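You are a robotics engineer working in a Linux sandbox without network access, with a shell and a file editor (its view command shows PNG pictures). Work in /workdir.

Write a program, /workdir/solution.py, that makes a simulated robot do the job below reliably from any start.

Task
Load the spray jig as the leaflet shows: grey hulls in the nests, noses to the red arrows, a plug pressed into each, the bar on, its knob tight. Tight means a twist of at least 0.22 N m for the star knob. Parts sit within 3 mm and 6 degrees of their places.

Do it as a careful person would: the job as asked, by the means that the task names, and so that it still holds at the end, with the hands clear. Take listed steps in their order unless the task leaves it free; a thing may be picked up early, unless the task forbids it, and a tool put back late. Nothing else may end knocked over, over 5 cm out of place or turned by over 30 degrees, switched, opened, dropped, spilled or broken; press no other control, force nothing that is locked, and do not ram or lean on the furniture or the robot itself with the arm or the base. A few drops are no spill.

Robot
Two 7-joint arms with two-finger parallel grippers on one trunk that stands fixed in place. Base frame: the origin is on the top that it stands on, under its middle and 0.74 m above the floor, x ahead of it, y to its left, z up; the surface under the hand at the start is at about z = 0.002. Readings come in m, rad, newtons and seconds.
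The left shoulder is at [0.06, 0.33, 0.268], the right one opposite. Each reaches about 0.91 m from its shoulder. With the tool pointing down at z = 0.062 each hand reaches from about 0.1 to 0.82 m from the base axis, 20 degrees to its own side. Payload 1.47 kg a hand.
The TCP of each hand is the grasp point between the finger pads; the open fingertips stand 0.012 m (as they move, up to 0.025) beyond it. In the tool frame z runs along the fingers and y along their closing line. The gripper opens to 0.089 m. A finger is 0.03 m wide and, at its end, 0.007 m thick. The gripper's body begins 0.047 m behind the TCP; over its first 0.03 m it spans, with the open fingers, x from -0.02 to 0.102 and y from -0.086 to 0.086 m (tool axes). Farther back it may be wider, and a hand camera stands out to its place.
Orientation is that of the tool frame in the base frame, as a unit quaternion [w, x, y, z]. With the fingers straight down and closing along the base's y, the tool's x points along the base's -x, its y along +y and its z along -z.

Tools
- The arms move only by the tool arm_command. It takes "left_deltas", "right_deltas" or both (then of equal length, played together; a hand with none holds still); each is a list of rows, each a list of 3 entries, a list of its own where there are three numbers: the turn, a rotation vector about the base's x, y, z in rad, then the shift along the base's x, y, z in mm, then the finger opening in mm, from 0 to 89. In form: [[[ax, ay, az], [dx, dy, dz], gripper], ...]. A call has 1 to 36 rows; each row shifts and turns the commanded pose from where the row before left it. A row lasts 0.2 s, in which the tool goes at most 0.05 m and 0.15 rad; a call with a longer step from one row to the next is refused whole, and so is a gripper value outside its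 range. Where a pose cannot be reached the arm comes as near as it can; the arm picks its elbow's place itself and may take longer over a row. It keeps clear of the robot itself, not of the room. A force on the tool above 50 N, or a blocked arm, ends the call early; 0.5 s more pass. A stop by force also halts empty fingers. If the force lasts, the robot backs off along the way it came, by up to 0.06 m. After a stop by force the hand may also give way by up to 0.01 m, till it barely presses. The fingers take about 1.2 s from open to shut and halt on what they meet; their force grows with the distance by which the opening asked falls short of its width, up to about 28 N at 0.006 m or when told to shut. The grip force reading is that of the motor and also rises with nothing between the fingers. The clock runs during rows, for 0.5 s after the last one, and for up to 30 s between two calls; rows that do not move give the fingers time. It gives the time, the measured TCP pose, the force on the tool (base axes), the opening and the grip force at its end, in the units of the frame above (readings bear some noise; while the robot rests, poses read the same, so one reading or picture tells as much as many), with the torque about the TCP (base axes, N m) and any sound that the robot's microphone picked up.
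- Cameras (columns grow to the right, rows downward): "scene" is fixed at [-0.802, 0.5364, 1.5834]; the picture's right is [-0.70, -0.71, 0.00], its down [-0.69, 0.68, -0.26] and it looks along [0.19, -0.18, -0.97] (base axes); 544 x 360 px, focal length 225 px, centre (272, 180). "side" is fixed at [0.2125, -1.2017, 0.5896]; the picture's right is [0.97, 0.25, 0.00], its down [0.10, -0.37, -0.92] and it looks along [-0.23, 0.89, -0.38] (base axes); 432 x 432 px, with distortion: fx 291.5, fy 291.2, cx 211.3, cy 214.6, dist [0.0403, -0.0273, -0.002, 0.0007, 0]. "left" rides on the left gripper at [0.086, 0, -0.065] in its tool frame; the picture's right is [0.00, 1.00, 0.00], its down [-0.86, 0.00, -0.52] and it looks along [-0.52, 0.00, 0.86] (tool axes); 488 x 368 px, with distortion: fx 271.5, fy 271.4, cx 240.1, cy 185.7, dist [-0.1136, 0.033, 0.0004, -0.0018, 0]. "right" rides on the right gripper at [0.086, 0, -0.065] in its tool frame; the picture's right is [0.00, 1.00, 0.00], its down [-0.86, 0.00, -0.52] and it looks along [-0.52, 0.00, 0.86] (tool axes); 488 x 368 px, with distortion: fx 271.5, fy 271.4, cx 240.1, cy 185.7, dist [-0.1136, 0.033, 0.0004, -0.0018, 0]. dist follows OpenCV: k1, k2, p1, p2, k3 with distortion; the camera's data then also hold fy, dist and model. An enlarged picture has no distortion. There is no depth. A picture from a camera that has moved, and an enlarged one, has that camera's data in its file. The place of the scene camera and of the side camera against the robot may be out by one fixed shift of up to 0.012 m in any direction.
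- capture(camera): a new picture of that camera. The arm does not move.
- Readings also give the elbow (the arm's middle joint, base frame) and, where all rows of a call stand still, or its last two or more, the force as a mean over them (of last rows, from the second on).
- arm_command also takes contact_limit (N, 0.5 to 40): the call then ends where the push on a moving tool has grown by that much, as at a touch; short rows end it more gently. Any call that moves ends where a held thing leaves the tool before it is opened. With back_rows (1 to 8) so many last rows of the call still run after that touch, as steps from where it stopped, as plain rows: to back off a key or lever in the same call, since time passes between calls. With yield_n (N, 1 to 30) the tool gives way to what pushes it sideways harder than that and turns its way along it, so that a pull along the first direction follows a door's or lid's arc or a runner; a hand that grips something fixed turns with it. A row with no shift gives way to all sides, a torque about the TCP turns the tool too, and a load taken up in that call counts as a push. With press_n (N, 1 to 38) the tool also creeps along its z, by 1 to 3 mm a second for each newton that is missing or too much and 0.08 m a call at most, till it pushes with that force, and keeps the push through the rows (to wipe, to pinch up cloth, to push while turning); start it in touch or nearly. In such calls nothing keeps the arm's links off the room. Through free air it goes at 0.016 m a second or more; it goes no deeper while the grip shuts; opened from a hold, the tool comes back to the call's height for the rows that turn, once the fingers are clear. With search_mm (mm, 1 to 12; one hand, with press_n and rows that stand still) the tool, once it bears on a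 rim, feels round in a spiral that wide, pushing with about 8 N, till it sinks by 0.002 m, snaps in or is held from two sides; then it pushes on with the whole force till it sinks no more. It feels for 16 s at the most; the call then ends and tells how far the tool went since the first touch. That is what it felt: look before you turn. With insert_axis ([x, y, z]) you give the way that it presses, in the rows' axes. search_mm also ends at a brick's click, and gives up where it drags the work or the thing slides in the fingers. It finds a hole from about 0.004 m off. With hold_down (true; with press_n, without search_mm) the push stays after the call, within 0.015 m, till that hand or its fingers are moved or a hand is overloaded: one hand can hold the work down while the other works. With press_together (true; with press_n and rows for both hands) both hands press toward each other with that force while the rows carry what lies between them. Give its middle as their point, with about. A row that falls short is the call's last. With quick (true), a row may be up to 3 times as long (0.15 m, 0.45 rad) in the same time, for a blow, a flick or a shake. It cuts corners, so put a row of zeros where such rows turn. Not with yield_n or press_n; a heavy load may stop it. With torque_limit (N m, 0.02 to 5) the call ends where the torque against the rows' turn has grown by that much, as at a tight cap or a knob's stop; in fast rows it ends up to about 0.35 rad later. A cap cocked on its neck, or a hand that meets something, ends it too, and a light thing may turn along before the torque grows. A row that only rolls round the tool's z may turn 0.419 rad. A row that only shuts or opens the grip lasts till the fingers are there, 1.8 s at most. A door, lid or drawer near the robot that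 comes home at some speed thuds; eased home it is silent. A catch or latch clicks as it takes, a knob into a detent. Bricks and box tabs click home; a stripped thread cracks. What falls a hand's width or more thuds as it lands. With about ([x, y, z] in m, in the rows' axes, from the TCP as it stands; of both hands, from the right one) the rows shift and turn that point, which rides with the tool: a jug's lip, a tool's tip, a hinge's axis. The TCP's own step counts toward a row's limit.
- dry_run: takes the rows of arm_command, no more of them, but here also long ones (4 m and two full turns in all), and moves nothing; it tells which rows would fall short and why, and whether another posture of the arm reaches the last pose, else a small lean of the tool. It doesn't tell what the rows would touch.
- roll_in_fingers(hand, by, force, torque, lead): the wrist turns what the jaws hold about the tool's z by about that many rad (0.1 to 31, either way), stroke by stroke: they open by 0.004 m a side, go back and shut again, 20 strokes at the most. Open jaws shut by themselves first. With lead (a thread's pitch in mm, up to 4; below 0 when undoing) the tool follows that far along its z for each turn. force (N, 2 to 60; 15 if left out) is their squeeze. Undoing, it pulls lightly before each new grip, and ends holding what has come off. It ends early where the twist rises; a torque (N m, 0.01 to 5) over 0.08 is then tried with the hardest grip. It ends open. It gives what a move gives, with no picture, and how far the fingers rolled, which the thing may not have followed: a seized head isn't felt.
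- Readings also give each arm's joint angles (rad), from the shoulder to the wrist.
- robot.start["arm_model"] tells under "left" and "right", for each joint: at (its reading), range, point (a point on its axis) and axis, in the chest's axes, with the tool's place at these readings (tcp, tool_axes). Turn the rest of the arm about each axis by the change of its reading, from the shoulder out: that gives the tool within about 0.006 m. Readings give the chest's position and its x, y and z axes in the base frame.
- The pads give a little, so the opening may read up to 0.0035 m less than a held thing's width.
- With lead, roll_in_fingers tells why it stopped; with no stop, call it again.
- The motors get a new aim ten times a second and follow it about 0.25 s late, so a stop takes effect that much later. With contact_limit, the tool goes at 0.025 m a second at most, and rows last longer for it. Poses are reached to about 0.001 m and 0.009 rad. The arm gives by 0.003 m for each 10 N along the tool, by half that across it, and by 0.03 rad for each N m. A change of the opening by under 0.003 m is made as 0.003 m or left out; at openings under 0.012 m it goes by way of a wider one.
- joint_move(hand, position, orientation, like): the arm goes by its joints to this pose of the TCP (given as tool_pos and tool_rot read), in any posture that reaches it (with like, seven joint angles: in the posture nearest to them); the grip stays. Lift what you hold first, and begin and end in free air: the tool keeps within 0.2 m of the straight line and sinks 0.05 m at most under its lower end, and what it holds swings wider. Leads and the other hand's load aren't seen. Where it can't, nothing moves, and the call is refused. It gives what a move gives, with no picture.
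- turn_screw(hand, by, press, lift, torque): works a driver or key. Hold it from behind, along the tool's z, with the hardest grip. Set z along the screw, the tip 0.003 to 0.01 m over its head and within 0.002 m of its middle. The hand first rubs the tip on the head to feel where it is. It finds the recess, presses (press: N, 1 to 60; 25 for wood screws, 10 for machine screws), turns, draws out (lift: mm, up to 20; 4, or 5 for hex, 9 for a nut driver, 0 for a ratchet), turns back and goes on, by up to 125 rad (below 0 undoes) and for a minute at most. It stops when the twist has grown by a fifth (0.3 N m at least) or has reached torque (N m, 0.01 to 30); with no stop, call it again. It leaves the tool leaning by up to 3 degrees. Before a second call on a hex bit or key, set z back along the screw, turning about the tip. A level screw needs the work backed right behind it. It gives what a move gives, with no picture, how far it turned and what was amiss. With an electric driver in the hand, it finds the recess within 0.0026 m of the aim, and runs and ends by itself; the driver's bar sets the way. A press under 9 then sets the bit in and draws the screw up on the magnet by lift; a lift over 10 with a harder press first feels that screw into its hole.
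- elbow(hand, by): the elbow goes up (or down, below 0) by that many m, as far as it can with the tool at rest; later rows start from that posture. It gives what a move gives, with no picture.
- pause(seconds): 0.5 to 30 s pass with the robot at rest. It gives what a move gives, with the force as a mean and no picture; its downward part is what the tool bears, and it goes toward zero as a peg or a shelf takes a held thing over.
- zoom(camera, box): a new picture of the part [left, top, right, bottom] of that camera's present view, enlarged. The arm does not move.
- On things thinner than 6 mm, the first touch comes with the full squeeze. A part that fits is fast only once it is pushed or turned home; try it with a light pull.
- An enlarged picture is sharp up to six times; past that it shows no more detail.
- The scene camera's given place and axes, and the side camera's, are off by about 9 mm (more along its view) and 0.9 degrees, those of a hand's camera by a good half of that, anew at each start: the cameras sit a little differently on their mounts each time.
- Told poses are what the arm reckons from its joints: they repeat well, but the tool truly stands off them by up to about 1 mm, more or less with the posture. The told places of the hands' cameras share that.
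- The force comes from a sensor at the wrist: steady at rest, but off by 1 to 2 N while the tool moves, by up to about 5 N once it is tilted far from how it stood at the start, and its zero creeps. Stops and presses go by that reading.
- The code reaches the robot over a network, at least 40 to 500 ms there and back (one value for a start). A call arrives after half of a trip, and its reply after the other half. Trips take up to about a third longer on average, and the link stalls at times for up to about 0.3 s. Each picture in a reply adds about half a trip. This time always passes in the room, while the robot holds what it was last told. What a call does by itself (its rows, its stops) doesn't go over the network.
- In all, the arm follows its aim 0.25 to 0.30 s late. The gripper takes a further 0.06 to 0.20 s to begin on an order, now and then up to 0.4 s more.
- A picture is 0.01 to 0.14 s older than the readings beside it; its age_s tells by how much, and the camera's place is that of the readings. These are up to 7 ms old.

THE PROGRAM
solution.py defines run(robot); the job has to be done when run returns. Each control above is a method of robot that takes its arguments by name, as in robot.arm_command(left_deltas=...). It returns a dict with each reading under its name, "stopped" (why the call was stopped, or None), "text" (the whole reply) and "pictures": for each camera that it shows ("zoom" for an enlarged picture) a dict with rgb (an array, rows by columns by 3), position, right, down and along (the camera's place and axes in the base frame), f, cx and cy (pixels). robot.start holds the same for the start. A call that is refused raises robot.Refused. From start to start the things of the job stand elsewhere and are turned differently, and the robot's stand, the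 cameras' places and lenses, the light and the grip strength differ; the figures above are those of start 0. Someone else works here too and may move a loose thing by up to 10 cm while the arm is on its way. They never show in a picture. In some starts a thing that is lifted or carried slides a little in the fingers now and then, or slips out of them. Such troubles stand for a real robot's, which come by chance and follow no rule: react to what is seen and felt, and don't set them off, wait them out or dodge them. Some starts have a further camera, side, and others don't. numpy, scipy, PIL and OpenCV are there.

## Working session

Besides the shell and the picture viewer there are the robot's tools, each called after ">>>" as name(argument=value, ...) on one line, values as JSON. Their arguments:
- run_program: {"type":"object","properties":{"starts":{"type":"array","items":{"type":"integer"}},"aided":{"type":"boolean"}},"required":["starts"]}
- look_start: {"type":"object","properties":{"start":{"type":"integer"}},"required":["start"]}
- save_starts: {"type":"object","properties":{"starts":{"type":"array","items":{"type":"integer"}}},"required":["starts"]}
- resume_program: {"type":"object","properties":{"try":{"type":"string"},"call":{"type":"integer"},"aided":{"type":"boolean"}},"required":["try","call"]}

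Start 0 reads:
time_s: 0.0
left_tool_pos: [0.3669, 0.2823, 0.3701]
left_tool_rot: [-0.001, 0.0, 1.0, 0.0]
left_contact_force: [0.0, 0.0, 0.0]
left_wrist_torque: [0.0, 0.0, 0.0]
left_gripper_width: 0.0889
left_grasp_force: 0.1
left_joint angles: [0.848, -0.644, -0.459, 2.128, -0.269, 1.606, -2.679]
left_elbow: [-0.014, 0.449, 0.5309]
right_tool_pos: [0.3182, -0.0384, 0.3719]
right_tool_rot: [0.0, 0.0, 1.0, 0.0]
right_contact_force: [0.0, 0.0, 0.0]
right_wrist_torque: [0.0, 0.0, 0.0]
right_gripper_width: 0.0889
right_grasp_force: 0.1
right_joint angles: [0.723, -0.29, 0.101, 1.925, 0.03, 1.506, -2.323]
right_elbow: [0.031, -0.348, 0.5641]
chest position: [-0.0001, 0.0001, 0.2681]
chest axes: [[1.0, -0.0002, 0.0], [0.0002, 1.0, 0.0], [0.0, 0.0, 1.0]]
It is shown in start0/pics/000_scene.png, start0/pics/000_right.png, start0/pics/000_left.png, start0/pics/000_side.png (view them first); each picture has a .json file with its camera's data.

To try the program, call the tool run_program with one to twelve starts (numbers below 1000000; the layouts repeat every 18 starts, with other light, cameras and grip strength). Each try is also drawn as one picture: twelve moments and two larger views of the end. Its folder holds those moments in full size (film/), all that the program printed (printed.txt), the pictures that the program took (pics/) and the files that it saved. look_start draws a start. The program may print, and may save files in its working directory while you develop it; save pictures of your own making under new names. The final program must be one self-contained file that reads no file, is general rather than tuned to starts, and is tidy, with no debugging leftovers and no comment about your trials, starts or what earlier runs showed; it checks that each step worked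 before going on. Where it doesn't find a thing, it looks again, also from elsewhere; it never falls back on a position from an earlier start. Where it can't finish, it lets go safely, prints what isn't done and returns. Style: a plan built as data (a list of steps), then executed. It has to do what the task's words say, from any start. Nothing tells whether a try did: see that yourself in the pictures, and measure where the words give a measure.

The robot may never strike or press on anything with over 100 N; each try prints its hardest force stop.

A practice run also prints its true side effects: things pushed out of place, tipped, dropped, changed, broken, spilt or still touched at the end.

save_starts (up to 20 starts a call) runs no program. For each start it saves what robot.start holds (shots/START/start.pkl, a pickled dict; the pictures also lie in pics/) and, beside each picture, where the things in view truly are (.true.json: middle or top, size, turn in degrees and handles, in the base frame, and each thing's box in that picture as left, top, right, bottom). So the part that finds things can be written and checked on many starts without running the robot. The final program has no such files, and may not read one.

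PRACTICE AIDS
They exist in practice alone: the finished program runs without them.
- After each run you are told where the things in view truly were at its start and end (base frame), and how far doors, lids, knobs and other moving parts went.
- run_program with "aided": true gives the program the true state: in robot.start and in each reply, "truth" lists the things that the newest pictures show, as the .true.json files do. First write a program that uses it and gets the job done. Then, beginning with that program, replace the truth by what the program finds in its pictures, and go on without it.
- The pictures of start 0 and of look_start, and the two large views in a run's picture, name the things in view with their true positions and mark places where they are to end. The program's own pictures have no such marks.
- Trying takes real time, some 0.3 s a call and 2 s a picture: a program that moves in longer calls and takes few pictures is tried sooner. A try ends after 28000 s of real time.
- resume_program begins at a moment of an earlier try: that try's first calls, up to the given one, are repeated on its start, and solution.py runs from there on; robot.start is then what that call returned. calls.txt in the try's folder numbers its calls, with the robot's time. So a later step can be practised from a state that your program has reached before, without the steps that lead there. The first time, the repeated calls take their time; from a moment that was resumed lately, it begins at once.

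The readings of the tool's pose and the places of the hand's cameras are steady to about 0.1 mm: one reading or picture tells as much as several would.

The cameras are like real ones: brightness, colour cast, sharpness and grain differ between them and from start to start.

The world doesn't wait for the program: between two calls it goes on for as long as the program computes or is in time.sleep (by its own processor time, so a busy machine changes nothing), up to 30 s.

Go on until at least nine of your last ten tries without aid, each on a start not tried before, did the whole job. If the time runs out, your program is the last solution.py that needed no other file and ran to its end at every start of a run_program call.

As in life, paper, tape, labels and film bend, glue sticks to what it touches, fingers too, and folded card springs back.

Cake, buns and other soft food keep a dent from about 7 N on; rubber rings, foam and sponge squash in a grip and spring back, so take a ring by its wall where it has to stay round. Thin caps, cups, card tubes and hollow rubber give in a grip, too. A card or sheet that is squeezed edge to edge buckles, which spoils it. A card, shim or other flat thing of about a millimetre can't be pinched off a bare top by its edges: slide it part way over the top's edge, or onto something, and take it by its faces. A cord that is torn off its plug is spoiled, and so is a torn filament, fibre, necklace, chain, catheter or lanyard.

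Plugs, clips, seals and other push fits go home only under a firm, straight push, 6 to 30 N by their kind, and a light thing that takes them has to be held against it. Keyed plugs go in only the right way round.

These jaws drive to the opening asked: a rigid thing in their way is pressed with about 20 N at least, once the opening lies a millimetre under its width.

```bash
cd /workdir; ls -laR . | head -50; cat start0/pics/*.json; nproc; python3 -c "import cv2, scipy, numpy; print(cv2.__version__, scipy.__version__, numpy.__version__)"
```

```text
.:
total 16
drwxr-xr-x  4 agent agent 4096 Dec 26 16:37 .
drwxr-xr-x 22 root  root  4096 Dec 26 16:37 ..
drwxr-xr-x  2 agent agent 4096 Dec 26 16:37 pics
drwxr-xr-x  3 agent agent 4096 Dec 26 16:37 start0

./pics:
total 8
drwxr-xr-x 2 agent agent 4096 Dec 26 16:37 .
drwxr-xr-x 4 agent agent 4096 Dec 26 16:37 ..

./start0:
total 12
drwxr-xr-x 3 agent agent 4096 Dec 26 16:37 .
drwxr-xr-x 4 agent agent 4096 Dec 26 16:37 ..
drwxr-xr-x 2 agent agent 4096 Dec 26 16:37 pics

./start0/pics:
total 1116
drwxr-xr-x 2 agent agent   4096 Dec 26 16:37 .
drwxr-xr-x 3 agent agent   4096 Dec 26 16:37 ..
-rw-r--r-- 1 agent agent    274 Jan  1  1970 000_left.json
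-rw-r--r-- 1 agent agent 268881 Jan  1  1970 000_left.png
-rw-r--r-- 1 agent agent    275 Jan  1  1970 000_right.json
-rw-r--r-- 1 agent agent 221288 Jan  1  1970 000_right.png
-rw-r--r-- 1 agent agent    197 Jan  1  1970 000_scene.json
-rw-r--r-- 1 agent agent 322098 Jan  1  1970 000_scene.png
-rw-r--r-- 1 agent agent    276 Jan  1  1970 000_side.json
-rw-r--r-- 1 agent agent 298975 Jan  1  1970 000_side.png
{"position": [0.2818, 0.282, 0.4342], "right": [-0.0013, 1.0, -0.0014], "down": [0.8562, 0.0018, 0.5166], "along": [0.5166, -0.0005, -0.8562], "f": 271.5, "cx": 240.1, "cy": 185.7, "fy": 271.4, "dist": [-0.1136, 0.033, 0.0004, -0.0018, 0], "model": "radial", "age_s": 0.022}{"position": [0.2325, -0.0389, 0.4375], "right": [-0.0014, 1.0, -0.0015], "down": [0.8562, 0.002, 0.5165], "along": [0.5165, -0.0006, -0.8562], "f": 271.5, "cx": 240.1, "cy": 185.7, "fy": 271.4, "dist": [-0.1136, 0.033, 0.0004, -0.0018, 0], "model": "radial", "age_s": 0.036}{"position": [-0.802, 0.5364, 1.5834], "right": [-0.7042, -0.71, 0.0], "down": [-0.6852, 0.6795, -0.2621], "along": [0.1861, -0.1845, -0.9651], "f": 224.6, "cx": 272.0, "cy": 180.0, "age_s": 0.075}{"position": [0.2125, -1.2017, 0.5896], "right": [0.9679, 0.2512, 0.0], "down": [0.0958, -0.3691, -0.9245], "along": [-0.2322, 0.8948, -0.3813], "f": 291.5, "cx": 211.3, "cy": 214.6, "fy": 291.2, "dist": [0.0403, -0.0273, -0.002, 0.0007, 0], "model": "radial", "age_s": 0.113}2
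4.12.0 1.16.1 2.3.5
```

View /workdir/start0/pics/000_scene.png

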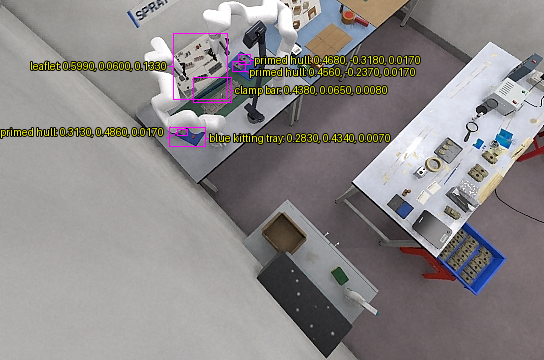

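View /workdir/start0/pics/000_right.png

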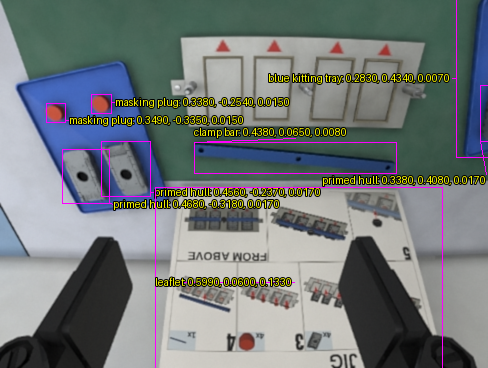

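View /workdir/start0/pics/000_left.png

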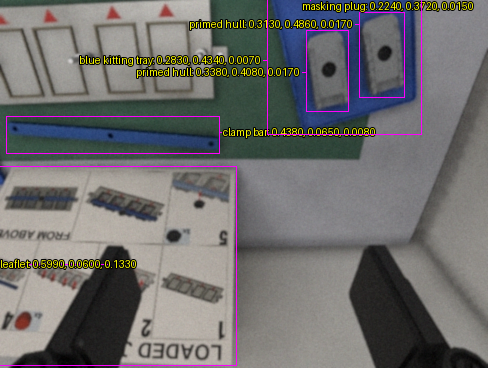

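View /workdir/start0/pics/000_side.png

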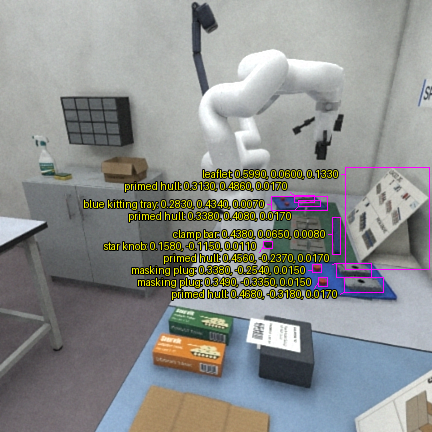

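>>> save_starts(starts=[0,1,2,3,4,5,6,7,8,9,10,11,12,13,14,15,16,17])

```text
shots/0: start.pkl, pics/000_scene.true.json, pics/000_right.true.json, pics/000_left.true.json, pics/000_side.true.json
shots/1: start.pkl, pics/000_scene.true.json, pics/000_right.true.json, pics/000_left.true.json, pics/000_side.true.json
shots/2: start.pkl, pics/000_scene.true.json, pics/000_right.true.json, pics/000_left.true.json, pics/000_side.true.json
shots/3: start.pkl, pics/000_scene.true.json, pics/000_right.true.json, pics/000_left.true.json, pics/000_side.true.json
shots/4: start.pkl, pics/000_scene.true.json, pics/000_right.true.json, pics/000_left.true.json, pics/000_side.true.json
shots/5: start.pkl, pics/000_scene.true.json, pics/000_right.true.json, pics/000_left.true.json, pics/000_side.true.json
shots/6: start.pkl, pics/000_scene.true.json, pics/000_right.true.json, pics/000_left.true.json, pics/000_side.true.json
shots/7: start.pkl, pics/000_scene.true.json, pics/000_right.true.json, pics/000_left.true.json, pics/000_side.true.json
shots/8: start.pkl, pics/000_scene.true.json, pics/000_right.true.json, pics/000_left.true.json, pics/000_side.true.json
shots/9: start.pkl, pics/000_scene.true.json, pics/000_right.true.json, pics/000_left.true.json, pics/000_side.true.json
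shots/10: start.pkl, pics/000_scene.true.json, pics/000_right.true.json, pics/000_left.true.json, pics/000_side.true.json
shots/11: start.pkl, pics/000_scene.true.json, pics/000_right.true.json, pics/000_left.true.json, pics/000_side.true.json
shots/12: start.pkl, pics/000_scene.true.json, pics/000_right.true.json, pics/000_left.true.json, pics/000_side.true.json
shots/13: start.pkl, pics/000_scene.true.json, pics/000_right.true.json, pics/000_left.true.json, pics/000_side.true.json
shots/14: start.pkl, pics/000_scene.true.json, pics/000_right.true.json, pics/000_left.true.json, pics/000_side.true.json
shots/15: start.pkl, pics/000_scene.true.json, pics/000_right.true.json, pics/000_left.true.json, pics/000_side.true.json
shots/16: start.pkl, pics/000_scene.true.json, pics/000_right.true.json, pics/000_left.true.json, pics/000_side.true.json
shots/17: start.pkl, pics/000_scene.true.json, pics/000_right.true.json, pics/000_left.true.json, pics/000_side.true.json
```

```bash
cd /workdir; ls shots/0 shots/0/pics; cat shots/0/pics/000_side.true.json; echo; cat shots/0/pics/000_right.true.json; python3 -c "
import pickle
s=pickle.load(open('shots/0/start.pkl','rb'))
for k,v in s.items():
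    if k=='pictures':
        for c,p in v.items(): print(c,{a:(b.shape if a=='rgb' else b) for a,b in p.items()})
    else: print(k,v)
"
```

```text
shots/0:
pics
start.pkl

shots/0/pics:
000_left.json
000_left.png
000_left.true.json
000_right.json
000_right.png
000_right.true.json
000_scene.json
000_scene.png
000_scene.true.json
000_side.json
000_side.png
000_side.true.json
{"time_s": 0.0, "things": [{"name": "primed hull", "centre": [0.313, 0.486, 0.017], "size": [0.05, 0.104, 0.022], "yaw": -70.0, "tilt": 0, "foot_top_z": [0.006, 0.028], "box": [294, 195, 314, 202]}, {"name": "primed hull", "centre": [0.338, 0.408, 0.017], "size": [0.05, 0.104, 0.022], "yaw": -75.0, "tilt": 0, "foot_top_z": [0.006, 0.028], "box": [298, 200, 320, 206]}, {"name": "primed hull", "centre": [0.456, -0.237, 0.017], "size": [0.05, 0.104, 0.022], "yaw": 100.0, "tilt": 0, "foot_top_z": [0.006, 0.028], "box": [336, 263, 371, 277]}, {"name": "primed hull", "centre": [0.468, -0.318, 0.017], "size": [0.05, 0.104, 0.022], "yaw": -84.0, "tilt": 0, "foot_top_z": [0.006, 0.028], "box": [344, 277, 383, 292]}, {"name": "clamp bar", "centre": [0.438, 0.065, 0.008], "size": [0.36, 0.02, 0.012], "yaw": -96.0, "tilt": 0, "foot_top_z": [0.002, 0.014], "box": [332, 217, 340, 254]}, {"name": "masking plug", "centre": [0.224, 0.372, 0.015], "size": [0.026, 0.026, 0.018], "yaw": -72.0, "tilt": 0, "foot_top_z": [0.006, 0.024]}, {"name": "masking plug", "centre": [0.338, -0.254, 0.015], "size": [0.026, 0.026, 0.018], "yaw": -82.0, "tilt": 0, "foot_top_z": [0.006, 0.024], "box": [312, 264, 321, 272]}, {"name": "masking plug", "centre": [0.349, -0.335, 0.015], "size": [0.026, 0.026, 0.018], "yaw": -82.0, "tilt": 0, "foot_top_z": [0.006, 0.024], "box": [318, 277, 327, 286]}, {"name": "star knob", "centre": [0.158,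 -0.115, 0.011], "size": [0.037, 0.032, 0.021], "yaw": 157.0, "tilt": 0, "foot_top_z": [0.0, 0.021], "box": [263, 241, 272, 248]}, {"name": "blue kitting tray", "centre": [0.283, 0.434, 0.007], "size": [0.19, 0.26, 0.011], "yaw": -72.0, "tilt": 0, "foot_top_z": [0.002, 0.013], "box": [271, 196, 327, 210]}, {"name": "leaflet", "centre": [0.599, 0.06, 0.133], "size": [0.42, 0.193, 0.265], "yaw": -91.0, "tilt": 0, "foot_top_z": [0.0, 0.265], "box": [345, 167, 429, 269]}]}
{"time_s": 0.0, "things": [{"name": "primed hull", "centre": [0.313, 0.486, 0.017], "size": [0.05, 0.104, 0.022], "yaw": -70.0, "tilt": 0, "foot_top_z": [0.006, 0.028]}, {"name": "primed hull", "centre": [0.338, 0.408, 0.017], "size": [0.05, 0.104, 0.022], "yaw": -75.0, "tilt": 0, "foot_top_z": [0.006, 0.028], "box": [480, 85, 493, 141]}, {"name": "primed hull", "centre": [0.456, -0.237, 0.017], "size": [0.05, 0.104, 0.022], "yaw": 100.0, "tilt": 0, "foot_top_z": [0.006, 0.028], "box": [101, 141, 150, 196]}, {"name": "primed hull", "centre": [0.468, -0.318, 0.017], "size": [0.05, 0.104, 0.022], "yaw": -84.0, "tilt": 0, "foot_top_z": [0.006, 0.028], "box": [62, 149, 109, 203]}, {"name": "clamp bar", "centre": [0.438, 0.065, 0.008], "size": [0.36, 0.02, 0.012], "yaw": -96.0, "tilt": 0, "foot_top_z": [0.002, 0.014], "box": [194, 142, 396, 173]}, {"name": "masking plug", "centre": [0.224, 0.372, 0.015], "size": [0.026, 0.026, 0.018], "yaw": -72.0, "tilt": 0, "foot_top_z": [0.006, 0.024]}, {"name": "masking plug", "centre": [0.338, -0.254, 0.015], "size": [0.026, 0.026, 0.018], "yaw": -82.0, "tilt": 0, "foot_top_z": [0.006, 0.024], "box": [91, 94, 111, 113]}, {"name": "masking plug", "centre": [0.349, -0.335, 0.015], "size": [0.026, 0.026, 0.018], "yaw": -82.0, "tilt": 0, "foot_top_z": [0.006, 0.024], "box": [46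, 103, 65, 122]}, {"name": "star knob", "centre": [0.158, -0.115, 0.011], "size": [0.037, 0.032, 0.021], "yaw": 157.0, "tilt": 0, "foot_top_z": [0.0, 0.021]}, {"name": "blue kitting tray", "centre": [0.283, 0.434, 0.007], "size": [0.19, 0.26, 0.011], "yaw": -72.0, "tilt": 0, "foot_top_z": [0.002, 0.013], "box": [456, -5, 493, 157]}, {"name": "leaflet", "centre": [0.599, 0.06, 0.133], "size": [0.42, 0.193, 0.265], "yaw": -91.0, "tilt": 0, "foot_top_z": [0.0, 0.265], "box": [155, 187, 442, 375]}]}stopped None
text time_s: 0.0
left_tool_pos: [0.3669, 0.2823, 0.3701]
left_tool_rot: [-0.001, 0.0, 1.0, 0.0]
left_contact_force: [0.0, 0.0, 0.0]
left_wrist_torque: [0.0, 0.0, 0.0]
left_gripper_width: 0.0889
left_grasp_force: 0.1
left_joint angles: [0.848, -0.644, -0.459, 2.128, -0.269, 1.606, -2.679]
left_elbow: [-0.014, 0.449, 0.5309]
right_tool_pos: [0.3182, -0.0384, 0.3719]
right_tool_rot: [0.0, 0.0, 1.0, 0.0]
right_contact_force: [0.0, 0.0, 0.0]
right_wrist_torque: [0.0, 0.0, 0.0]
right_gripper_width: 0.0889
right_grasp_force: 0.1
right_joint angles: [0.723, -0.29, 0.101, 1.925, 0.03, 1.506, -2.323]
right_elbow: [0.031, -0.348, 0.5641]
chest position: [-0.0001, 0.0001, 0.2681]
chest axes: [[1.0, -0.0002, 0.0], [0.0002, 1.0, 0.0], [0.0, 0.0, 1.0]]
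time_s 0.0
left_tool_pos [0.3669, 0.2823, 0.3701]
left_tool_rot [-0.001, 0.0, 1.0, 0.0]
left_contact_force [0.0, 0.0, 0.0]
left_wrist_torque [0.0, 0.0, 0.0]
left_gripper_width 0.0889
left_grasp_force 0.1
left_joint angles [0.848, -0.644, -0.459, 2.128, -0.269, 1.606, -2.679]
left_elbow [-0.014, 0.449, 0.5309]
right_tool_pos [0.3182, -0.0384, 0.3719]
right_tool_rot [0.0, 0.0, 1.0, 0.0]
right_contact_force [0.0, 0.0, 0.0]
right_wrist_torque [0.0, 0.0, 0.0]
right_gripper_width 0.0889
right_grasp_force 0.1
right_joint angles [0.723, -0.29, 0.101, 1.925, 0.03, 1.506, -2.323]
right_elbow [0.031, -0.348, 0.5641]
chest position [-0.0001, 0.0001, 0.2681]
chest axes [[1.0, -0.0002, 0.0], [0.0002, 1.0, 0.0], [0.0, 0.0, 1.0]]
scene {'position': array([-0.802 ,  0.5364,  1.5834]), 'right': array([-0.7042, -0.71  ,  0.    ]), 'down': array([-0.6852,  0.6795, -0.2621]), 'along': array([ 0.1861, -0.1845, -0.9651]), 'f': 224.6, 'cx': 272.0, 'cy': 180.0, 'age_s': 0.075, 'rgb': (360, 544, 3)}
right {'position': array([ 0.2325, -0.0389,  0.4375]), 'right': array([-0.0014,  1.    , -0.0015]), 'down': array([0.8562, 0.002 , 0.5165]), 'along': array([ 5.165e-01, -6.000e-04, -8.562e-01]), 'f': 271.5, 'cx': 240.1, 'cy': 185.7, 'fy': 271.4, 'dist': array([-0.1136,  0.033 ,  0.0004, -0.0018,  0.    ]), 'model': 'radial', 'age_s': 0.036, 'rgb': (368, 488, 3)}
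left {'position': array([0.2818, 0.282 , 0.4342]), 'right': array([-0.0013,  1.    , -0.0014]), 'down': array([0.8562, 0.0018, 0.5166]), 'along': array([ 5.166e-01, -5.000e-04, -8.562e-01]), 'f': 271.5, 'cx': 240.1, 'cy': 185.7, 'fy': 271.4, 'dist': array([-0.1136,  0.033 ,  0.0004, -0.0018,  0.    ]), 'model': 'radial', 'age_s': 0.022, 'rgb': (368, 488, 3)}
side {'position': array([ 0.2125, -1.2017,  0.5896]), 'right': array([0.9679, 0.2512, 0.    ]), 'down': array([ 0.0958, -0.3691, -0.9245]), 'along': array([-0.2322,  0.8948, -0.3813]), 'f': 291.5, 'cx': 211.3, 'cy': 214.6, 'fy': 291.2, 'dist': array([ 0.0403, -0.0273, -0.002 ,  0.0007,  0.    ]), 'model': 'radial', 'age_s': 0.113, 'rgb': (432, 432, 3)}
arm_model {'left': {'at': [0.84823, -0.64455, -0.4592, 2.12808, -0.2693, 1.60605, -2.67978], 'range': [[-3.05433, 3.05433], [-2.02458, 2.05949], [-3.05433, 3.05433], [-0.05236, 3.15905], [-3.05433, 3.05433], [-1.65806, 3.10669], [-3.05433, 3.05433]], 'point': [[0.06, 0.33, 0.0], [0.06, 0.33, 0.0], [-0.0564, 0.462, 0.2343], [-0.0141, 0.4492, 0.2625], [0.2992, 0.3162, 0.349], [0.2992, 0.3162, 0.349], [0.3671, 0.2823, 0.2519]], 'axis': [[0.0, 0.0, -1.0], [0.7501, 0.6614, 0.0], [0.3973, -0.4506, -0.7994], [0.4381, 0.8586, -0.2662], [-0.8945, 0.4458, -0.0343], [0.446, 0.895, -0.0003], [0.001, -0.0001, 1.0]], 'slides': [False, False, False, False, False, False, False], 'tcp': [0.367, 0.2823, 0.1021], 'tool_axes': [[-1.0, 0.0004, 0.001], [0.0004, 1.0, 0.0001], [-0.001, 0.0001, -1.0]]}, 'right': {'at': [0.72257, -0.29025, 0.10193, 1.9244, 0.02967, 1.50692, -2.32303], 'range': [[-3.05433, 3.05433], [-2.02458, 2.05949], [-3.05433, 3.05433], [-0.05236, 3.15905], [-3.05433, 3.05433], [-1.65806, 3.10669], [-3.05433, 3.05433]], 'point': [[0.06, -0.33, 0.0], [0.06, -0.33, 0.0], [-0.0029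, -0.3855, 0.2808], [0.0311, -0.3484, 0.2957], [0.2664, -0.0936, 0.3509], [0.2664, -0.0936, 0.3509], [0.3183, -0.0382, 0.2538]], 'axis': [[0.0, 0.0, 1.0], [-0.6613, 0.7502, 0.0], [-0.2147, -0.1893, 0.9582], [-0.731, 0.6817, -0.0291], [0.682, 0.7285, -0.0647], [-0.73, 0.6834, 0.0004], [-0.0008, -0.0003, -1.0]], 'slides': [False, False, False, False, False, False, False], 'tcp': [0.3182, -0.0382, 0.104], 'tool_axes': [[-1.0, 0.0002, 0.0008], [0.0002, 1.0, -0.0003], [-0.0008, -0.0003, -1.0]]}}
```

```bash
cd /workdir; cat > t_list.py <<'E'
import json,glob,pickle,sys
for i in map(int,sys.argv[1:]):
    s=pickle.load(open(f'shots/{i}/start.pkl','rb'))
    t=json.load(open(f'shots/{i}/pics/000_right.true.json'))
    print('==',i,s['left_tool_pos'],s['right_tool_pos'],s['chest position'],list(s['pictures']), round(s['pictures']['left']['f']),round(s['pictures']['right']['f']))
    print('   '+' | '.join(f"{x['name'].split()[-1]} {x['centre'][0]:.3f},{x['centre'][1]:.3f} {x['yaw']:.0f}"+(f" {x['size']}" if i in (0,1) or x['name'] in('clamp bar',) or 'jig' in x['name'] else '') for x in t['things']))
E
python3 t_list.py $(seq 0 17)
cat > t_mont.py <<'E'
import pickle,sys,numpy as np,cv2
out=sys.argv[1]
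ims=[]
for i in map(int,sys.argv[2:]):
    s=pickle.load(open(f'shots/{i}/start.pkl','rb'))
    r=np.hstack([cv2.resize(s['pictures'][c]['rgb'],(488,368)) for c in('right','left','scene')]).copy()
    cv2.putText(r,str(i),(5,25),0,1,(255,255,0),2)
    ims.append(r)
cv2.imwrite(out,np.vstack(ims)[:,:,::-1])
E
python3 t_mont.py m1.png 1 2 3 4; python3 t_mont.py m2.png 5 6 7 8
```

```text
== 0 [0.3669, 0.2823, 0.3701] [0.3182, -0.0384, 0.3719] [-0.0001, 0.0001, 0.2681] ['scene', 'right', 'left', 'side'] 272 272
   hull 0.313,0.486 -70 [0.05, 0.104, 0.022] | hull 0.338,0.408 -75 [0.05, 0.104, 0.022] | hull 0.456,-0.237 100 [0.05, 0.104, 0.022] | hull 0.468,-0.318 -84 [0.05, 0.104, 0.022] | bar 0.438,0.065 -96 [0.36, 0.02, 0.012] | plug 0.224,0.372 -72 [0.026, 0.026, 0.018] | plug 0.338,-0.254 -82 [0.026, 0.026, 0.018] | plug 0.349,-0.335 -82 [0.026, 0.026, 0.018] | knob 0.158,-0.115 157 [0.037, 0.032, 0.021] | tray 0.283,0.434 -72 [0.19, 0.26, 0.011] | leaflet 0.599,0.060 -91 [0.42, 0.193, 0.265]
== 1 [0.4118, 0.2113, 0.2818] [0.3644, -0.1431, 0.3501] [0.0002, -0.0002, 0.2682] ['scene', 'right', 'left', 'side'] 272 272
   hull 0.370,0.366 -111 [0.05, 0.104, 0.022] | hull 0.338,0.291 -116 [0.05, 0.104, 0.022] | hull 0.380,-0.288 103 [0.05, 0.104, 0.022] | hull 0.395,-0.369 -81 [0.05, 0.104, 0.022] | bar 0.455,-0.004 -87 [0.36, 0.02, 0.012] | plug 0.262,-0.311 -79 [0.026, 0.026, 0.018] | plug 0.277,-0.391 -79 [0.026, 0.026, 0.018] | knob 0.022,-0.182 49 [0.037, 0.032, 0.021] | tray 0.312,0.346 -113 [0.19, 0.26, 0.011] | leaflet 0.598,0.010 -90 [0.42, 0.193, 0.265] | tray 0.343,-0.337 -79 [0.19, 0.26, 0.011]
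== 2 [0.3713, 0.1245, 0.3608] [0.4119, -0.2119, 0.2636] [0.0, 0.0002, 0.2683] ['scene', 'right', 'left', 'side'] 272 272
   hull 0.367,0.358 -63 | hull 0.402,0.283 -68 | hull 0.344,-0.356 97 | hull 0.351,-0.438 -87 | bar 0.485,-0.109 -89 [0.36, 0.02, 0.012] | plug 0.259,0.307 -65 | plug 0.293,0.233 -65 | plug 0.224,-0.366 -85 | plug 0.231,-0.448 -85 | knob 0.224,0.022 -175 | tray 0.303,-0.401 -85 | leaflet 0.647,0.000 -89 | tray 0.344,0.302 -65
== 3 [0.4611, 0.2578, 0.3191] [0.4392, -0.1454, 0.2919] [0.0, 0.0001, 0.268] ['scene', 'right', 'left', 'side'] 272 272
   hull 0.348,0.384 -97 | hull 0.335,0.304 -102 | hull 0.355,-0.275 102 | hull 0.369,-0.356 -82 | bar 0.510,0.041 -91 [0.36, 0.02, 0.012] | plug 0.230,0.404 -99 | plug 0.217,0.323 -99 | plug 0.237,-0.295 -80 | plug 0.251,-0.376 -80 | knob 0.178,0.058 75 | leaflet 0.643,-0.027 -88 | tray 0.318,-0.323 -80 | tray 0.297,0.351 -99
== 4 [0.3619, 0.1496, 0.3648] [0.423, -0.1889, 0.2944] [-0.0001, -0.0002, 0.2681] ['scene', 'right', 'left', 'side'] 272 272
   hull 0.348,0.402 -95 | hull 0.338,0.321 -100 | hull 0.370,-0.316 83 | hull 0.357,-0.397 -101 | bar 0.453,-0.014 -84 [0.36, 0.02, 0.012] | plug 0.229,0.417 -97 | plug 0.219,0.335 -97 | plug 0.252,-0.297 -99 | plug 0.238,-0.378 -99 | knob 0.192,-0.136 -145 | leaflet 0.601,-0.035 -90 | tray 0.319,-0.350 -99 | tray 0.299,0.367 -97
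== 5 [0.381, 0.0866, 0.3167] [0.3331, -0.2066, 0.3695] [-0.0001, 0.0001, 0.2679] ['scene', 'right', 'left', 'side'] 272 272
   hull 0.366,0.371 -86 | hull 0.368,0.289 -91 | hull 0.387,-0.374 91 | hull 0.385,-0.456 -93 | bar 0.503,-0.081 -89 [0.36, 0.02, 0.012] | plug 0.246,0.367 -88 | plug 0.248,0.285 -88 | plug 0.267,-0.371 -91 | plug 0.265,-0.453 -91 | knob 0.125,0.032 24 | tray 0.322,0.328 -88 | leaflet 0.641,-0.120 -91 | tray 0.341,-0.414 -91
== 6 [0.3779, 0.1029, 0.2942] [0.4003, -0.2322, 0.2907] [0.0, -0.0, 0.2681] ['scene', 'right', 'left', 'side'] 272 272
   hull 0.418,0.328 -82 | hull 0.426,0.246 -87 | hull 0.324,-0.352 84 | hull 0.312,-0.433 -100 | bar 0.462,-0.058 -89 [0.36, 0.02, 0.012] | plug 0.299,0.316 -84 | plug 0.307,0.234 -84 | plug 0.205,-0.334 -98 | plug 0.193,-0.415 -98 | knob 0.188,-0.129 15 | tray 0.377,0.282 -84 | tray 0.274,-0.386 -98 | leaflet 0.638,-0.049 -89
== 7 [0.3543, 0.167, 0.3613] [0.3578, -0.1589, 0.3294] [0.0, -0.0001, 0.2679] ['scene', 'right', 'left', 'side'] 272 272
   hull 0.334,0.429 -63 | hull 0.369,0.355 -68 | hull 0.365,-0.310 79 | hull 0.346,-0.390 -105 | bar 0.503,0.003 -92 [0.36, 0.02, 0.012] | plug 0.226,0.377 -65 | plug 0.261,0.303 -65 | plug 0.248,-0.283 -103 | plug 0.229,-0.363 -103 | knob 0.205,-0.043 175 | leaflet 0.638,-0.090 -89 | tray 0.312,-0.340 -103 | tray 0.311,0.372 -65
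== 8 [0.4142, 0.2068, 0.3042] [0.4242, -0.1861, 0.3034] [-0.0002, -0.0001, 0.2681] ['scene', 'right', 'left', 'side'] 272 272
   hull 0.473,0.425 -72 | hull 0.497,0.346 -77 | hull 0.432,-0.316 85 | hull 0.421,-0.397 -99 | bar 0.480,-0.011 -94 [0.36, 0.02, 0.012] | plug 0.358,0.391 -74 | plug 0.382,0.312 -74 | plug 0.313,-0.300 -97 | plug 0.302,-0.381 -97 | knob 0.159,-0.034 150 | tray 0.382,-0.350 -97 | tray 0.442,0.373 -74 | leaflet 0.639,-0.009 -90
== 9 [0.4262, 0.3277, 0.2759] [0.4922, -0.0249, 0.3652] [-0.0001, 0.0002, 0.268] ['scene', 'right', 'left', 'side'] 272 272
   hull 0.321,0.483 -77 | hull 0.336,0.403 -82 | hull 0.479,-0.179 92 | hull 0.479,-0.261 -92 | bar 0.478,0.139 -89 [0.36, 0.02, 0.012] | plug 0.203,0.461 -79 | plug 0.219,0.380 -79 | plug 0.359,-0.180 -90 | plug 0.359,-0.262 -90 | knob 0.108,-0.020 122 | tray 0.285,0.434 -79 | leaflet 0.638,0.142 -89 | tray 0.434,-0.220 -90
== 10 [0.4493, 0.1104, 0.2724] [0.3452, -0.1847, 0.3679] [-0.0, 0.0001, 0.2681] ['scene', 'right', 'left', 'side'] 272 272
   hull 0.387,0.362 -72 | hull 0.409,0.283 -77 | hull 0.352,-0.315 97 | hull 0.359,-0.397 -87 | bar 0.484,-0.023 -92 [0.36, 0.02, 0.012] | plug 0.293,0.250 -74 | plug 0.233,-0.325 -85 | plug 0.240,-0.407 -85 | knob 0.239,0.006 32 | leaflet 0.642,-0.041 -91 | tray 0.354,0.310 -74 | tray 0.311,-0.360 -85
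== 11 [0.4134, 0.2079, 0.269] [0.3768, -0.1066, 0.2973] [-0.0001, 0.0, 0.2682] ['scene', 'right', 'left', 'side'] 272 272
   hull 0.336,0.397 -105 | hull 0.313,0.319 -110 | hull 0.445,-0.335 70 | hull 0.415,-0.411 -114 | bar 0.501,0.068 -95 [0.36, 0.02, 0.012] | plug 0.334,-0.290 -112 | plug 0.303,-0.366 -112 | knob 0.179,-0.230 5 | tray 0.281,0.371 -107 | leaflet 0.648,0.010 -90 | tray 0.388,-0.356 -112
== 12 [0.3843, 0.074, 0.3266] [0.3867, -0.2541, 0.353] [-0.0001, -0.0, 0.268] ['scene', 'right', 'left', 'side'] 272 272
   hull 0.353,0.381 -68 | hull 0.382,0.304 -73 | hull 0.334,-0.384 69 | hull 0.303,-0.460 -115 | bar 0.468,-0.057 -90 [0.36, 0.02, 0.012] | plug 0.241,0.339 -70 | plug 0.269,0.262 -70 | plug 0.224,-0.338 -113 | plug 0.192,-0.413 -113 | knob 0.210,-0.090 -47 | leaflet 0.637,-0.057 -89 | tray 0.277,-0.404 -113 | tray 0.325,0.327 -70
== 13 [0.3913, 0.5075, 0.287] [0.4626, -0.0094, 0.3461] [0.0001, -0.0, 0.2679] ['scene', 'right', 'left', 'side'] 272 272
   hull 0.288,0.566 -69 | hull 0.314,0.488 -74 | hull 0.399,-0.154 96 | hull 0.404,-0.236 -88 | bar 0.491,0.253 -94 [0.36, 0.02, 0.012] | plug 0.201,0.449 -71 | plug 0.279,-0.162 -86 | plug 0.284,-0.244 -86 | knob 0.141,0.087 -145 | tray 0.259,0.512 -71 | leaflet 0.642,0.137 -92 | tray 0.357,-0.198 -86
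== 14 [0.3786, 0.101, 0.3226] [0.4204, -0.1939, 0.3169] [-0.0002, -0.0001, 0.2681] ['scene', 'right', 'left', 'side'] 272 272
   hull 0.483,0.363 -73 | hull 0.504,0.284 -78 | hull 0.329,-0.331 108 | hull 0.352,-0.409 -76 | bar 0.506,-0.027 -90 [0.36, 0.02, 0.012] | plug 0.367,0.332 -75 | plug 0.388,0.253 -75 | plug 0.214,-0.364 -74 | plug 0.237,-0.443 -74 | knob 0.164,-0.175 143 | leaflet 0.648,-0.040 -90 | tray 0.297,-0.383 -74 | tray 0.450,0.312 -75
== 15 [0.4531, 0.0944, 0.2692] [0.3971, -0.2375, 0.2676] [-0.0, 0.0001, 0.2683] ['scene', 'right', 'left', 'side'] 272 272
   hull 0.323,0.361 -59 | hull 0.363,0.289 -64 | hull 0.313,-0.334 94 | hull 0.316,-0.416 -90 | bar 0.481,-0.068 101 [0.36, 0.02, 0.012] | plug 0.218,0.302 -61 | plug 0.258,0.231 -61 | plug 0.193,-0.338 -88 | plug 0.196,-0.420 -88 | knob 0.247,-0.221 -116 | leaflet 0.644,-0.036 -88 | tray 0.269,-0.377 -88 | tray 0.303,0.303 -61
== 16 [0.3729, 0.1192, 0.3061] [0.4257, -0.1824, 0.309] [0.0, 0.0001, 0.2679] ['scene', 'right', 'left', 'side'] 272 272
   hull 0.356,0.379 -67 | hull 0.386,0.303 -72 | hull 0.467,-0.321 93 | hull 0.468,-0.403 -91 | bar 0.479,-0.062 -92 [0.36, 0.02, 0.012] | plug 0.244,0.336 -69 | plug 0.274,0.259 -69 | plug 0.347,-0.322 -89 | plug 0.348,-0.404 -89 | knob 0.180,0.094 -95 | leaflet 0.637,-0.010 -89 | tray 0.422,-0.362 -89 | tray 0.329,0.325 -69
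== 17 [0.2402, 0.5621, 0.2717] [0.3815, -0.0895, 0.2856] [0.0, 0.0001, 0.2681] ['scene', 'right', 'left', 'side'] 272 272
   hull 0.301,0.467 -60 | hull 0.340,0.395 -65 | hull 0.416,-0.267 90 | hull 0.413,-0.349 -94 | bar 0.493,0.087 -83 [0.36, 0.02, 0.012] | plug 0.196,0.411 -62 | plug 0.234,0.339 -62 | plug 0.296,-0.263 -92 | plug 0.294,-0.345 -92 | knob 0.229,0.202 82 | tray 0.281,0.410 -62 | leaflet 0.648,0.028 -90 | tray 0.370,-0.307 -92
```

View /workdir/m1.png

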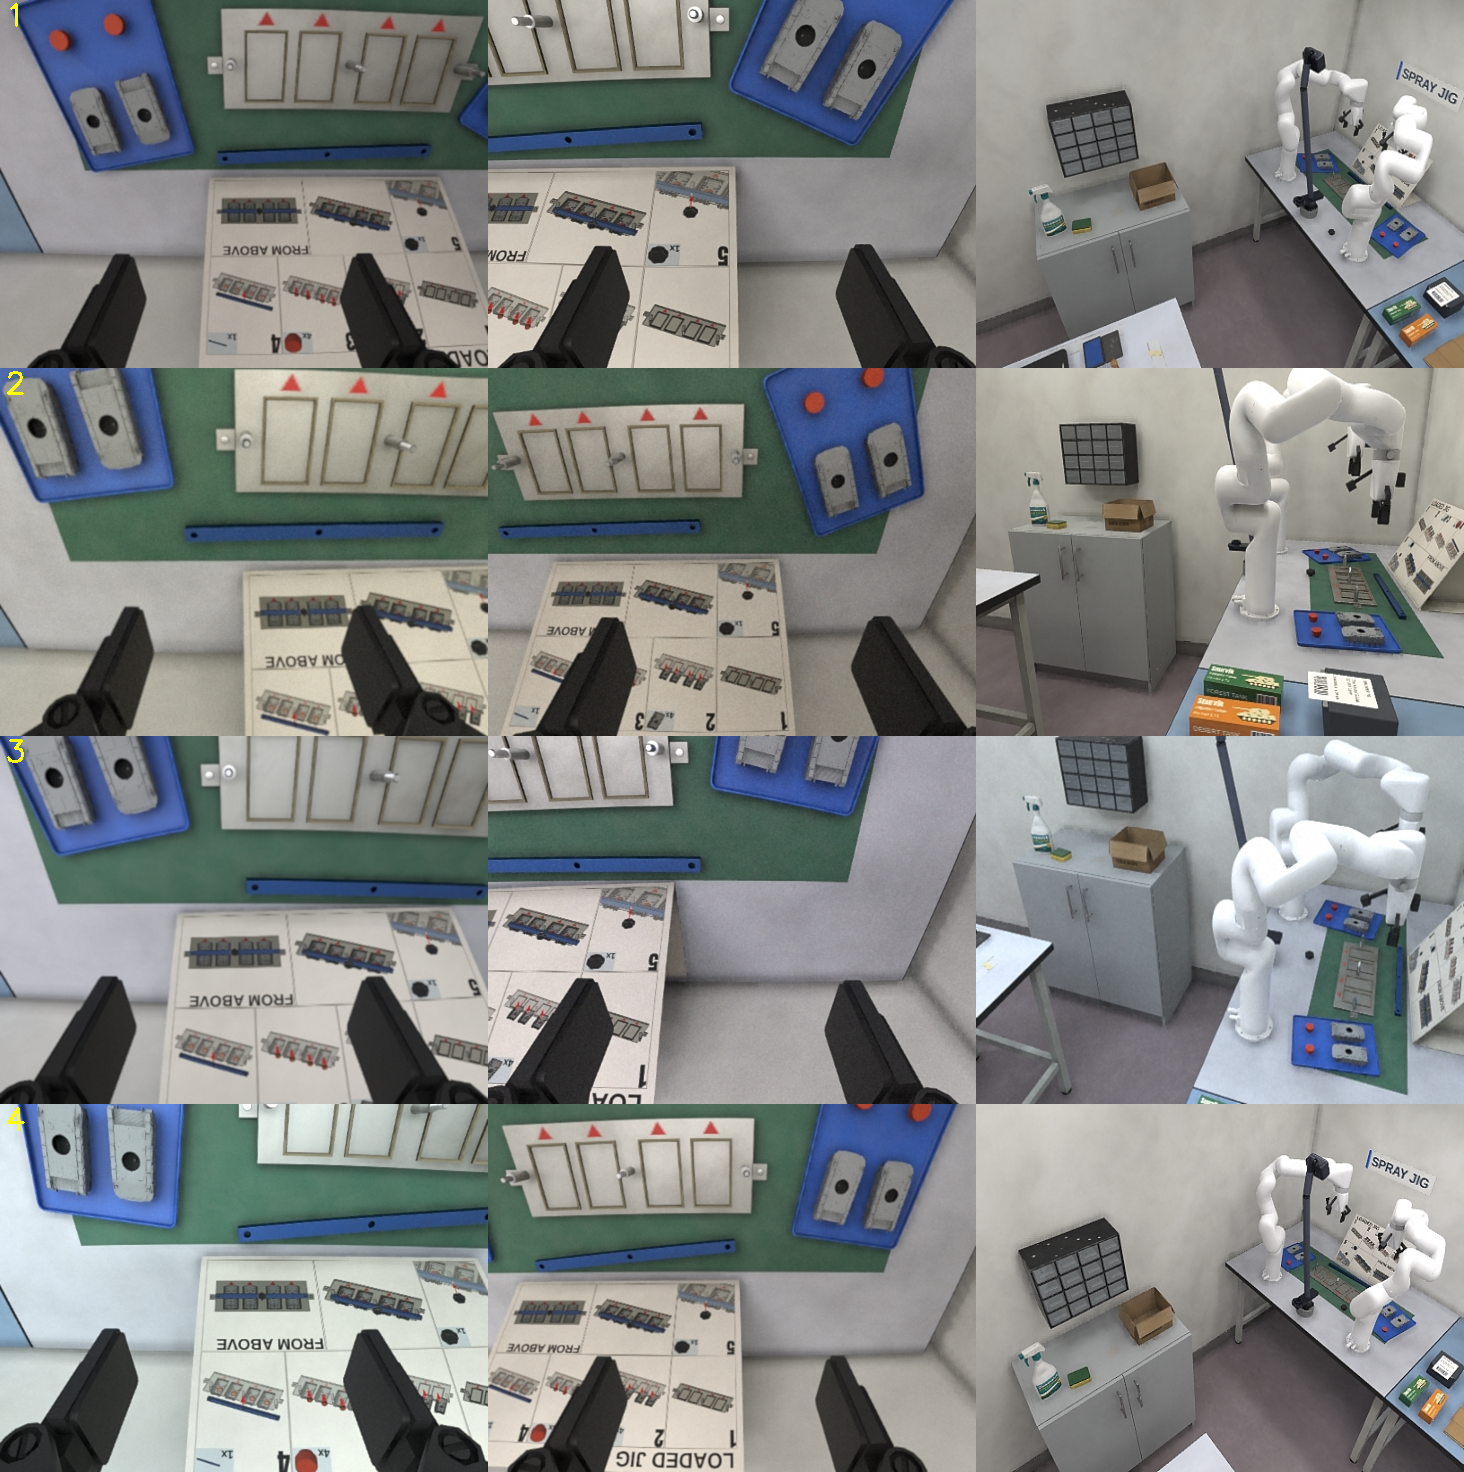

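```bash
cd /workdir; cat > solution.py <<'E'
import numpy as np, os, pickle
from scipy.spatial.transform import Rotation as Rot
def q2R(q): return Rot.from_quat([q[1],q[2],q[3],q[0]]).as_matrix()
def down(yaw=0,pitch=0):
    return Rot.from_euler('z',yaw).as_matrix()@Rot.from_euler('y',pitch).as_matrix()@np.diag([-1.,1,-1])
class B:
    def __init__(s,r): s.r=r; s.last=r.start
    def go(s,h,p,R,g=89,**k):
        p0=np.array(s.last[h+'_tool_pos']);R0=q2R(s.last[h+'_tool_rot'])
        rv=Rot.from_matrix(R@R0.T).as_rotvec(); d=np.array(p)-p0
        n=int(max(1,np.ceil(np.linalg.norm(d)/0.04),np.ceil(np.linalg.norm(rv)/0.13)))
        rows=[[list(rv/n),list(d/n*1000),g]]*n
        s.last=s.r.arm_command(**{h+'_deltas':rows},**k)
        print(s.last['text']); print(list(s.last.keys()), list(s.last['pictures'].keys()))
def run(robot):
    print(os.getcwd(), os.listdir('.'), [m for m in dir(robot) if not m.startswith('_')])
    print(robot.start.get('truth'))
    b=B(robot)
    b.go('left',[0.3,0.45,0.3],down())
    b.go('right',[0.30,0.06,0.30],down(0,-0.45))
    r=robot.capture(camera='right'); print(r['text'], r.keys())
    for box in ([100,60,390,280],[100,60,245,170],[245,60,390,170],[100,170,245,280],[245,170,390,280]):
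        r=robot.zoom(camera='right',box=box); print(r['text'],{k:(v.shape if k=='rgb' else v) for k,v in r['pictures']['zoom'].items()})
    b.go('right',[0.33,0.06,0.2],down(0,0))
    r=robot.capture(camera='right')
    b.go('right',[0.36,0.06,0.2],down(0,0.5))
    r=robot.capture(camera='right')
    b.go('right',[0.43,-0.28,0.15],down(0,0))
    r=robot.capture(camera='right')
    b.go('right',[0.2,-0.115,0.12],down(0,0))
    r=robot.capture(camera='right')
    print(r.get('truth'))
E
```

```text
(no output)
```

>>> run_program(starts=[0], aided=true)

```text
start 0: the program ran to its end; ended at 16 s after 16 calls; force stops 0; side effects: none; picture: runs/002_start0/film.png
truly, at the start (base frame, m): primed hull middle [0.313, 0.486, 0.017], turned -70.0 degrees; primed hull middle [0.338, 0.408, 0.017], turned -75.0 degrees; primed hull middle [0.456, -0.237, 0.017], turned 100.0 degrees; primed hull middle [0.468, -0.318, 0.017], turned -84.0 degrees; clamp bar middle [0.438, 0.065, 0.008], turned -96.0 degrees; masking plug middle [0.224, 0.372, 0.015], turned -72.0 degrees; masking plug middle [0.338, -0.254, 0.015], turned -82.0 degrees; masking plug middle [0.349, -0.335, 0.015], turned -82.0 degrees; star knob middle [0.158, -0.115, 0.011], turned 157.0 degrees; blue kitting tray middle [0.283, 0.434, 0.007], turned -72.0 degrees; leaflet middle [0.599, 0.06, 0.133], turned -91.0 degrees
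truly, at the end (base frame, m): primed hull middle [0.313, 0.486, 0.017], turned -70.0 degrees; primed hull middle [0.338, 0.408, 0.017], turned -75.0 degrees; primed hull middle [0.456, -0.237, 0.017], turned 100.0 degrees; primed hull middle [0.468, -0.318, 0.017], turned -84.0 degrees; clamp bar middle [0.438, 0.065, 0.008], turned -96.0 degrees; masking plug middle [0.224, 0.372, 0.015], turned -72.0 degrees; masking plug middle [0.338, -0.254, 0.015], turned -82.0 degrees; masking plug middle [0.349, -0.335, 0.015], turned -82.0 degrees; star knob middle [0.158, -0.115, 0.011], turned 157.0 degrees; blue kitting tray middle [0.283, 0.434, 0.007], turned -72.0 degrees; blue kitting tray middle [0.418, -0.284, 0.007], turned -82.0 degrees; leaflet middle [0.599, 0.06, 0.133], turned -91.0 degrees
r_width: 0.0889
right_grasp_force: 0.1
right_joint angles: [0.668, -0.644, 0.365, 2.904, 0.283, 0.867, -2.363]
right_elbow: [-0.059, -0.4001, 0.5322]
right joints allow a turn about the tool's z of: [6.109, -1.745]
chest position: [-0.0001, 0.0001, 0.2681]
chest axes: [[1.0, 0.0, 0.0], [0.0, 1.0, 0.0], [0.0, 0.0, 1.0]]
['stopped', 'text', 'time_s', 'left_tool_pos', 'left_tool_rot', 'left_contact_force', 'left_wrist_torque', 'left_gripper_width', 'left_grasp_force', 'left_joint angles', 'left_elbow', 'right_tool_pos', 'right_tool_rot', 'right_contact_force', 'right_wrist_torque', 'right_gripper_width', 'right_grasp_force', 'right_joint angles', 'right_elbow', "right joints allow a turn about the tool's z of", 'chest position', 'chest axes', 'truth', 'pictures'] []
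[{'name': 'primed hull', 'centre': [0.313, 0.486, 0.017], 'size': [0.05, 0.104, 0.022], 'yaw': -70.0, 'tilt': 0, 'foot_top_z': [0.006, 0.028]}, {'name': 'primed hull', 'centre': [0.338, 0.408, 0.017], 'size': [0.05, 0.104, 0.022], 'yaw': -75.0, 'tilt': 0, 'foot_top_z': [0.006, 0.028]}, {'name': 'primed hull', 'centre': [0.456, -0.237, 0.017], 'size': [0.05, 0.104, 0.022], 'yaw': 100.0, 'tilt': 0, 'foot_top_z': [0.006, 0.028]}, {'name': 'primed hull', 'centre': [0.468, -0.318, 0.017], 'size': [0.05, 0.104, 0.022], 'yaw': -84.0, 'tilt': 0, 'foot_top_z': [0.006, 0.028]}, {'name': 'clamp bar', 'centre': [0.438, 0.065, 0.008], 'size': [0.36, 0.02, 0.012], 'yaw': -96.0, 'tilt': 0, 'foot_top_z': [0.002, 0.014]}, {'name': 'masking plug', 'centre': [0.224, 0.372, 0.015], 'size': [0.026, 0.026, 0.018], 'yaw': -72.0, 'tilt': 0, 'foot_top_z': [0.006, 0.024]}, {'name': 'masking plug', 'centre': [0.338, -0.254, 0.015], 'size': [0.026, 0.026, 0.018], 'yaw': -82.0, 'tilt': 0, 'foot_top_z': [0.006, 0.024]}, {'name': 'masking plug', 'centre': [0.349, -0.335, 0.015], 'size': [0.026, 0.026, 0.018], 'yaw': -82.0, 'tilt': 0, 'foot_top_z': [0.006, 0.024]}, {'name': 'star knob', 'centre': [0.158, -0.115, 0.011], 'size': [0.037, 0.032, 0.021], 'yaw': 157.0, 'tilt': 0, 'foot_top_z': [0.0, 0.021]}, {'name': 'blue kitting tray', 'centre': [0.283, 0.434, 0.007], 'size': [0.19, 0.26, 0.011], 'yaw': -72.0, 'tilt': 0, 'foot_top_z': [0.002, 0.013]}, {'name': 'blue kitting tray', 'centre': [0.418, -0.284, 0.007], 'size': [0.19, 0.26, 0.011], 'yaw': -82.0, 'tilt': 0, 'foot_top_z': [0.002, 0.013]}, {'name': 'leaflet', 'centre': [0.599, 0.06, 0.133], 'size': [0.42, 0.193, 0.265], 'yaw': -91.0, 'tilt': 0, 'foot_top_z': [0.0, 0.265]}]
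```

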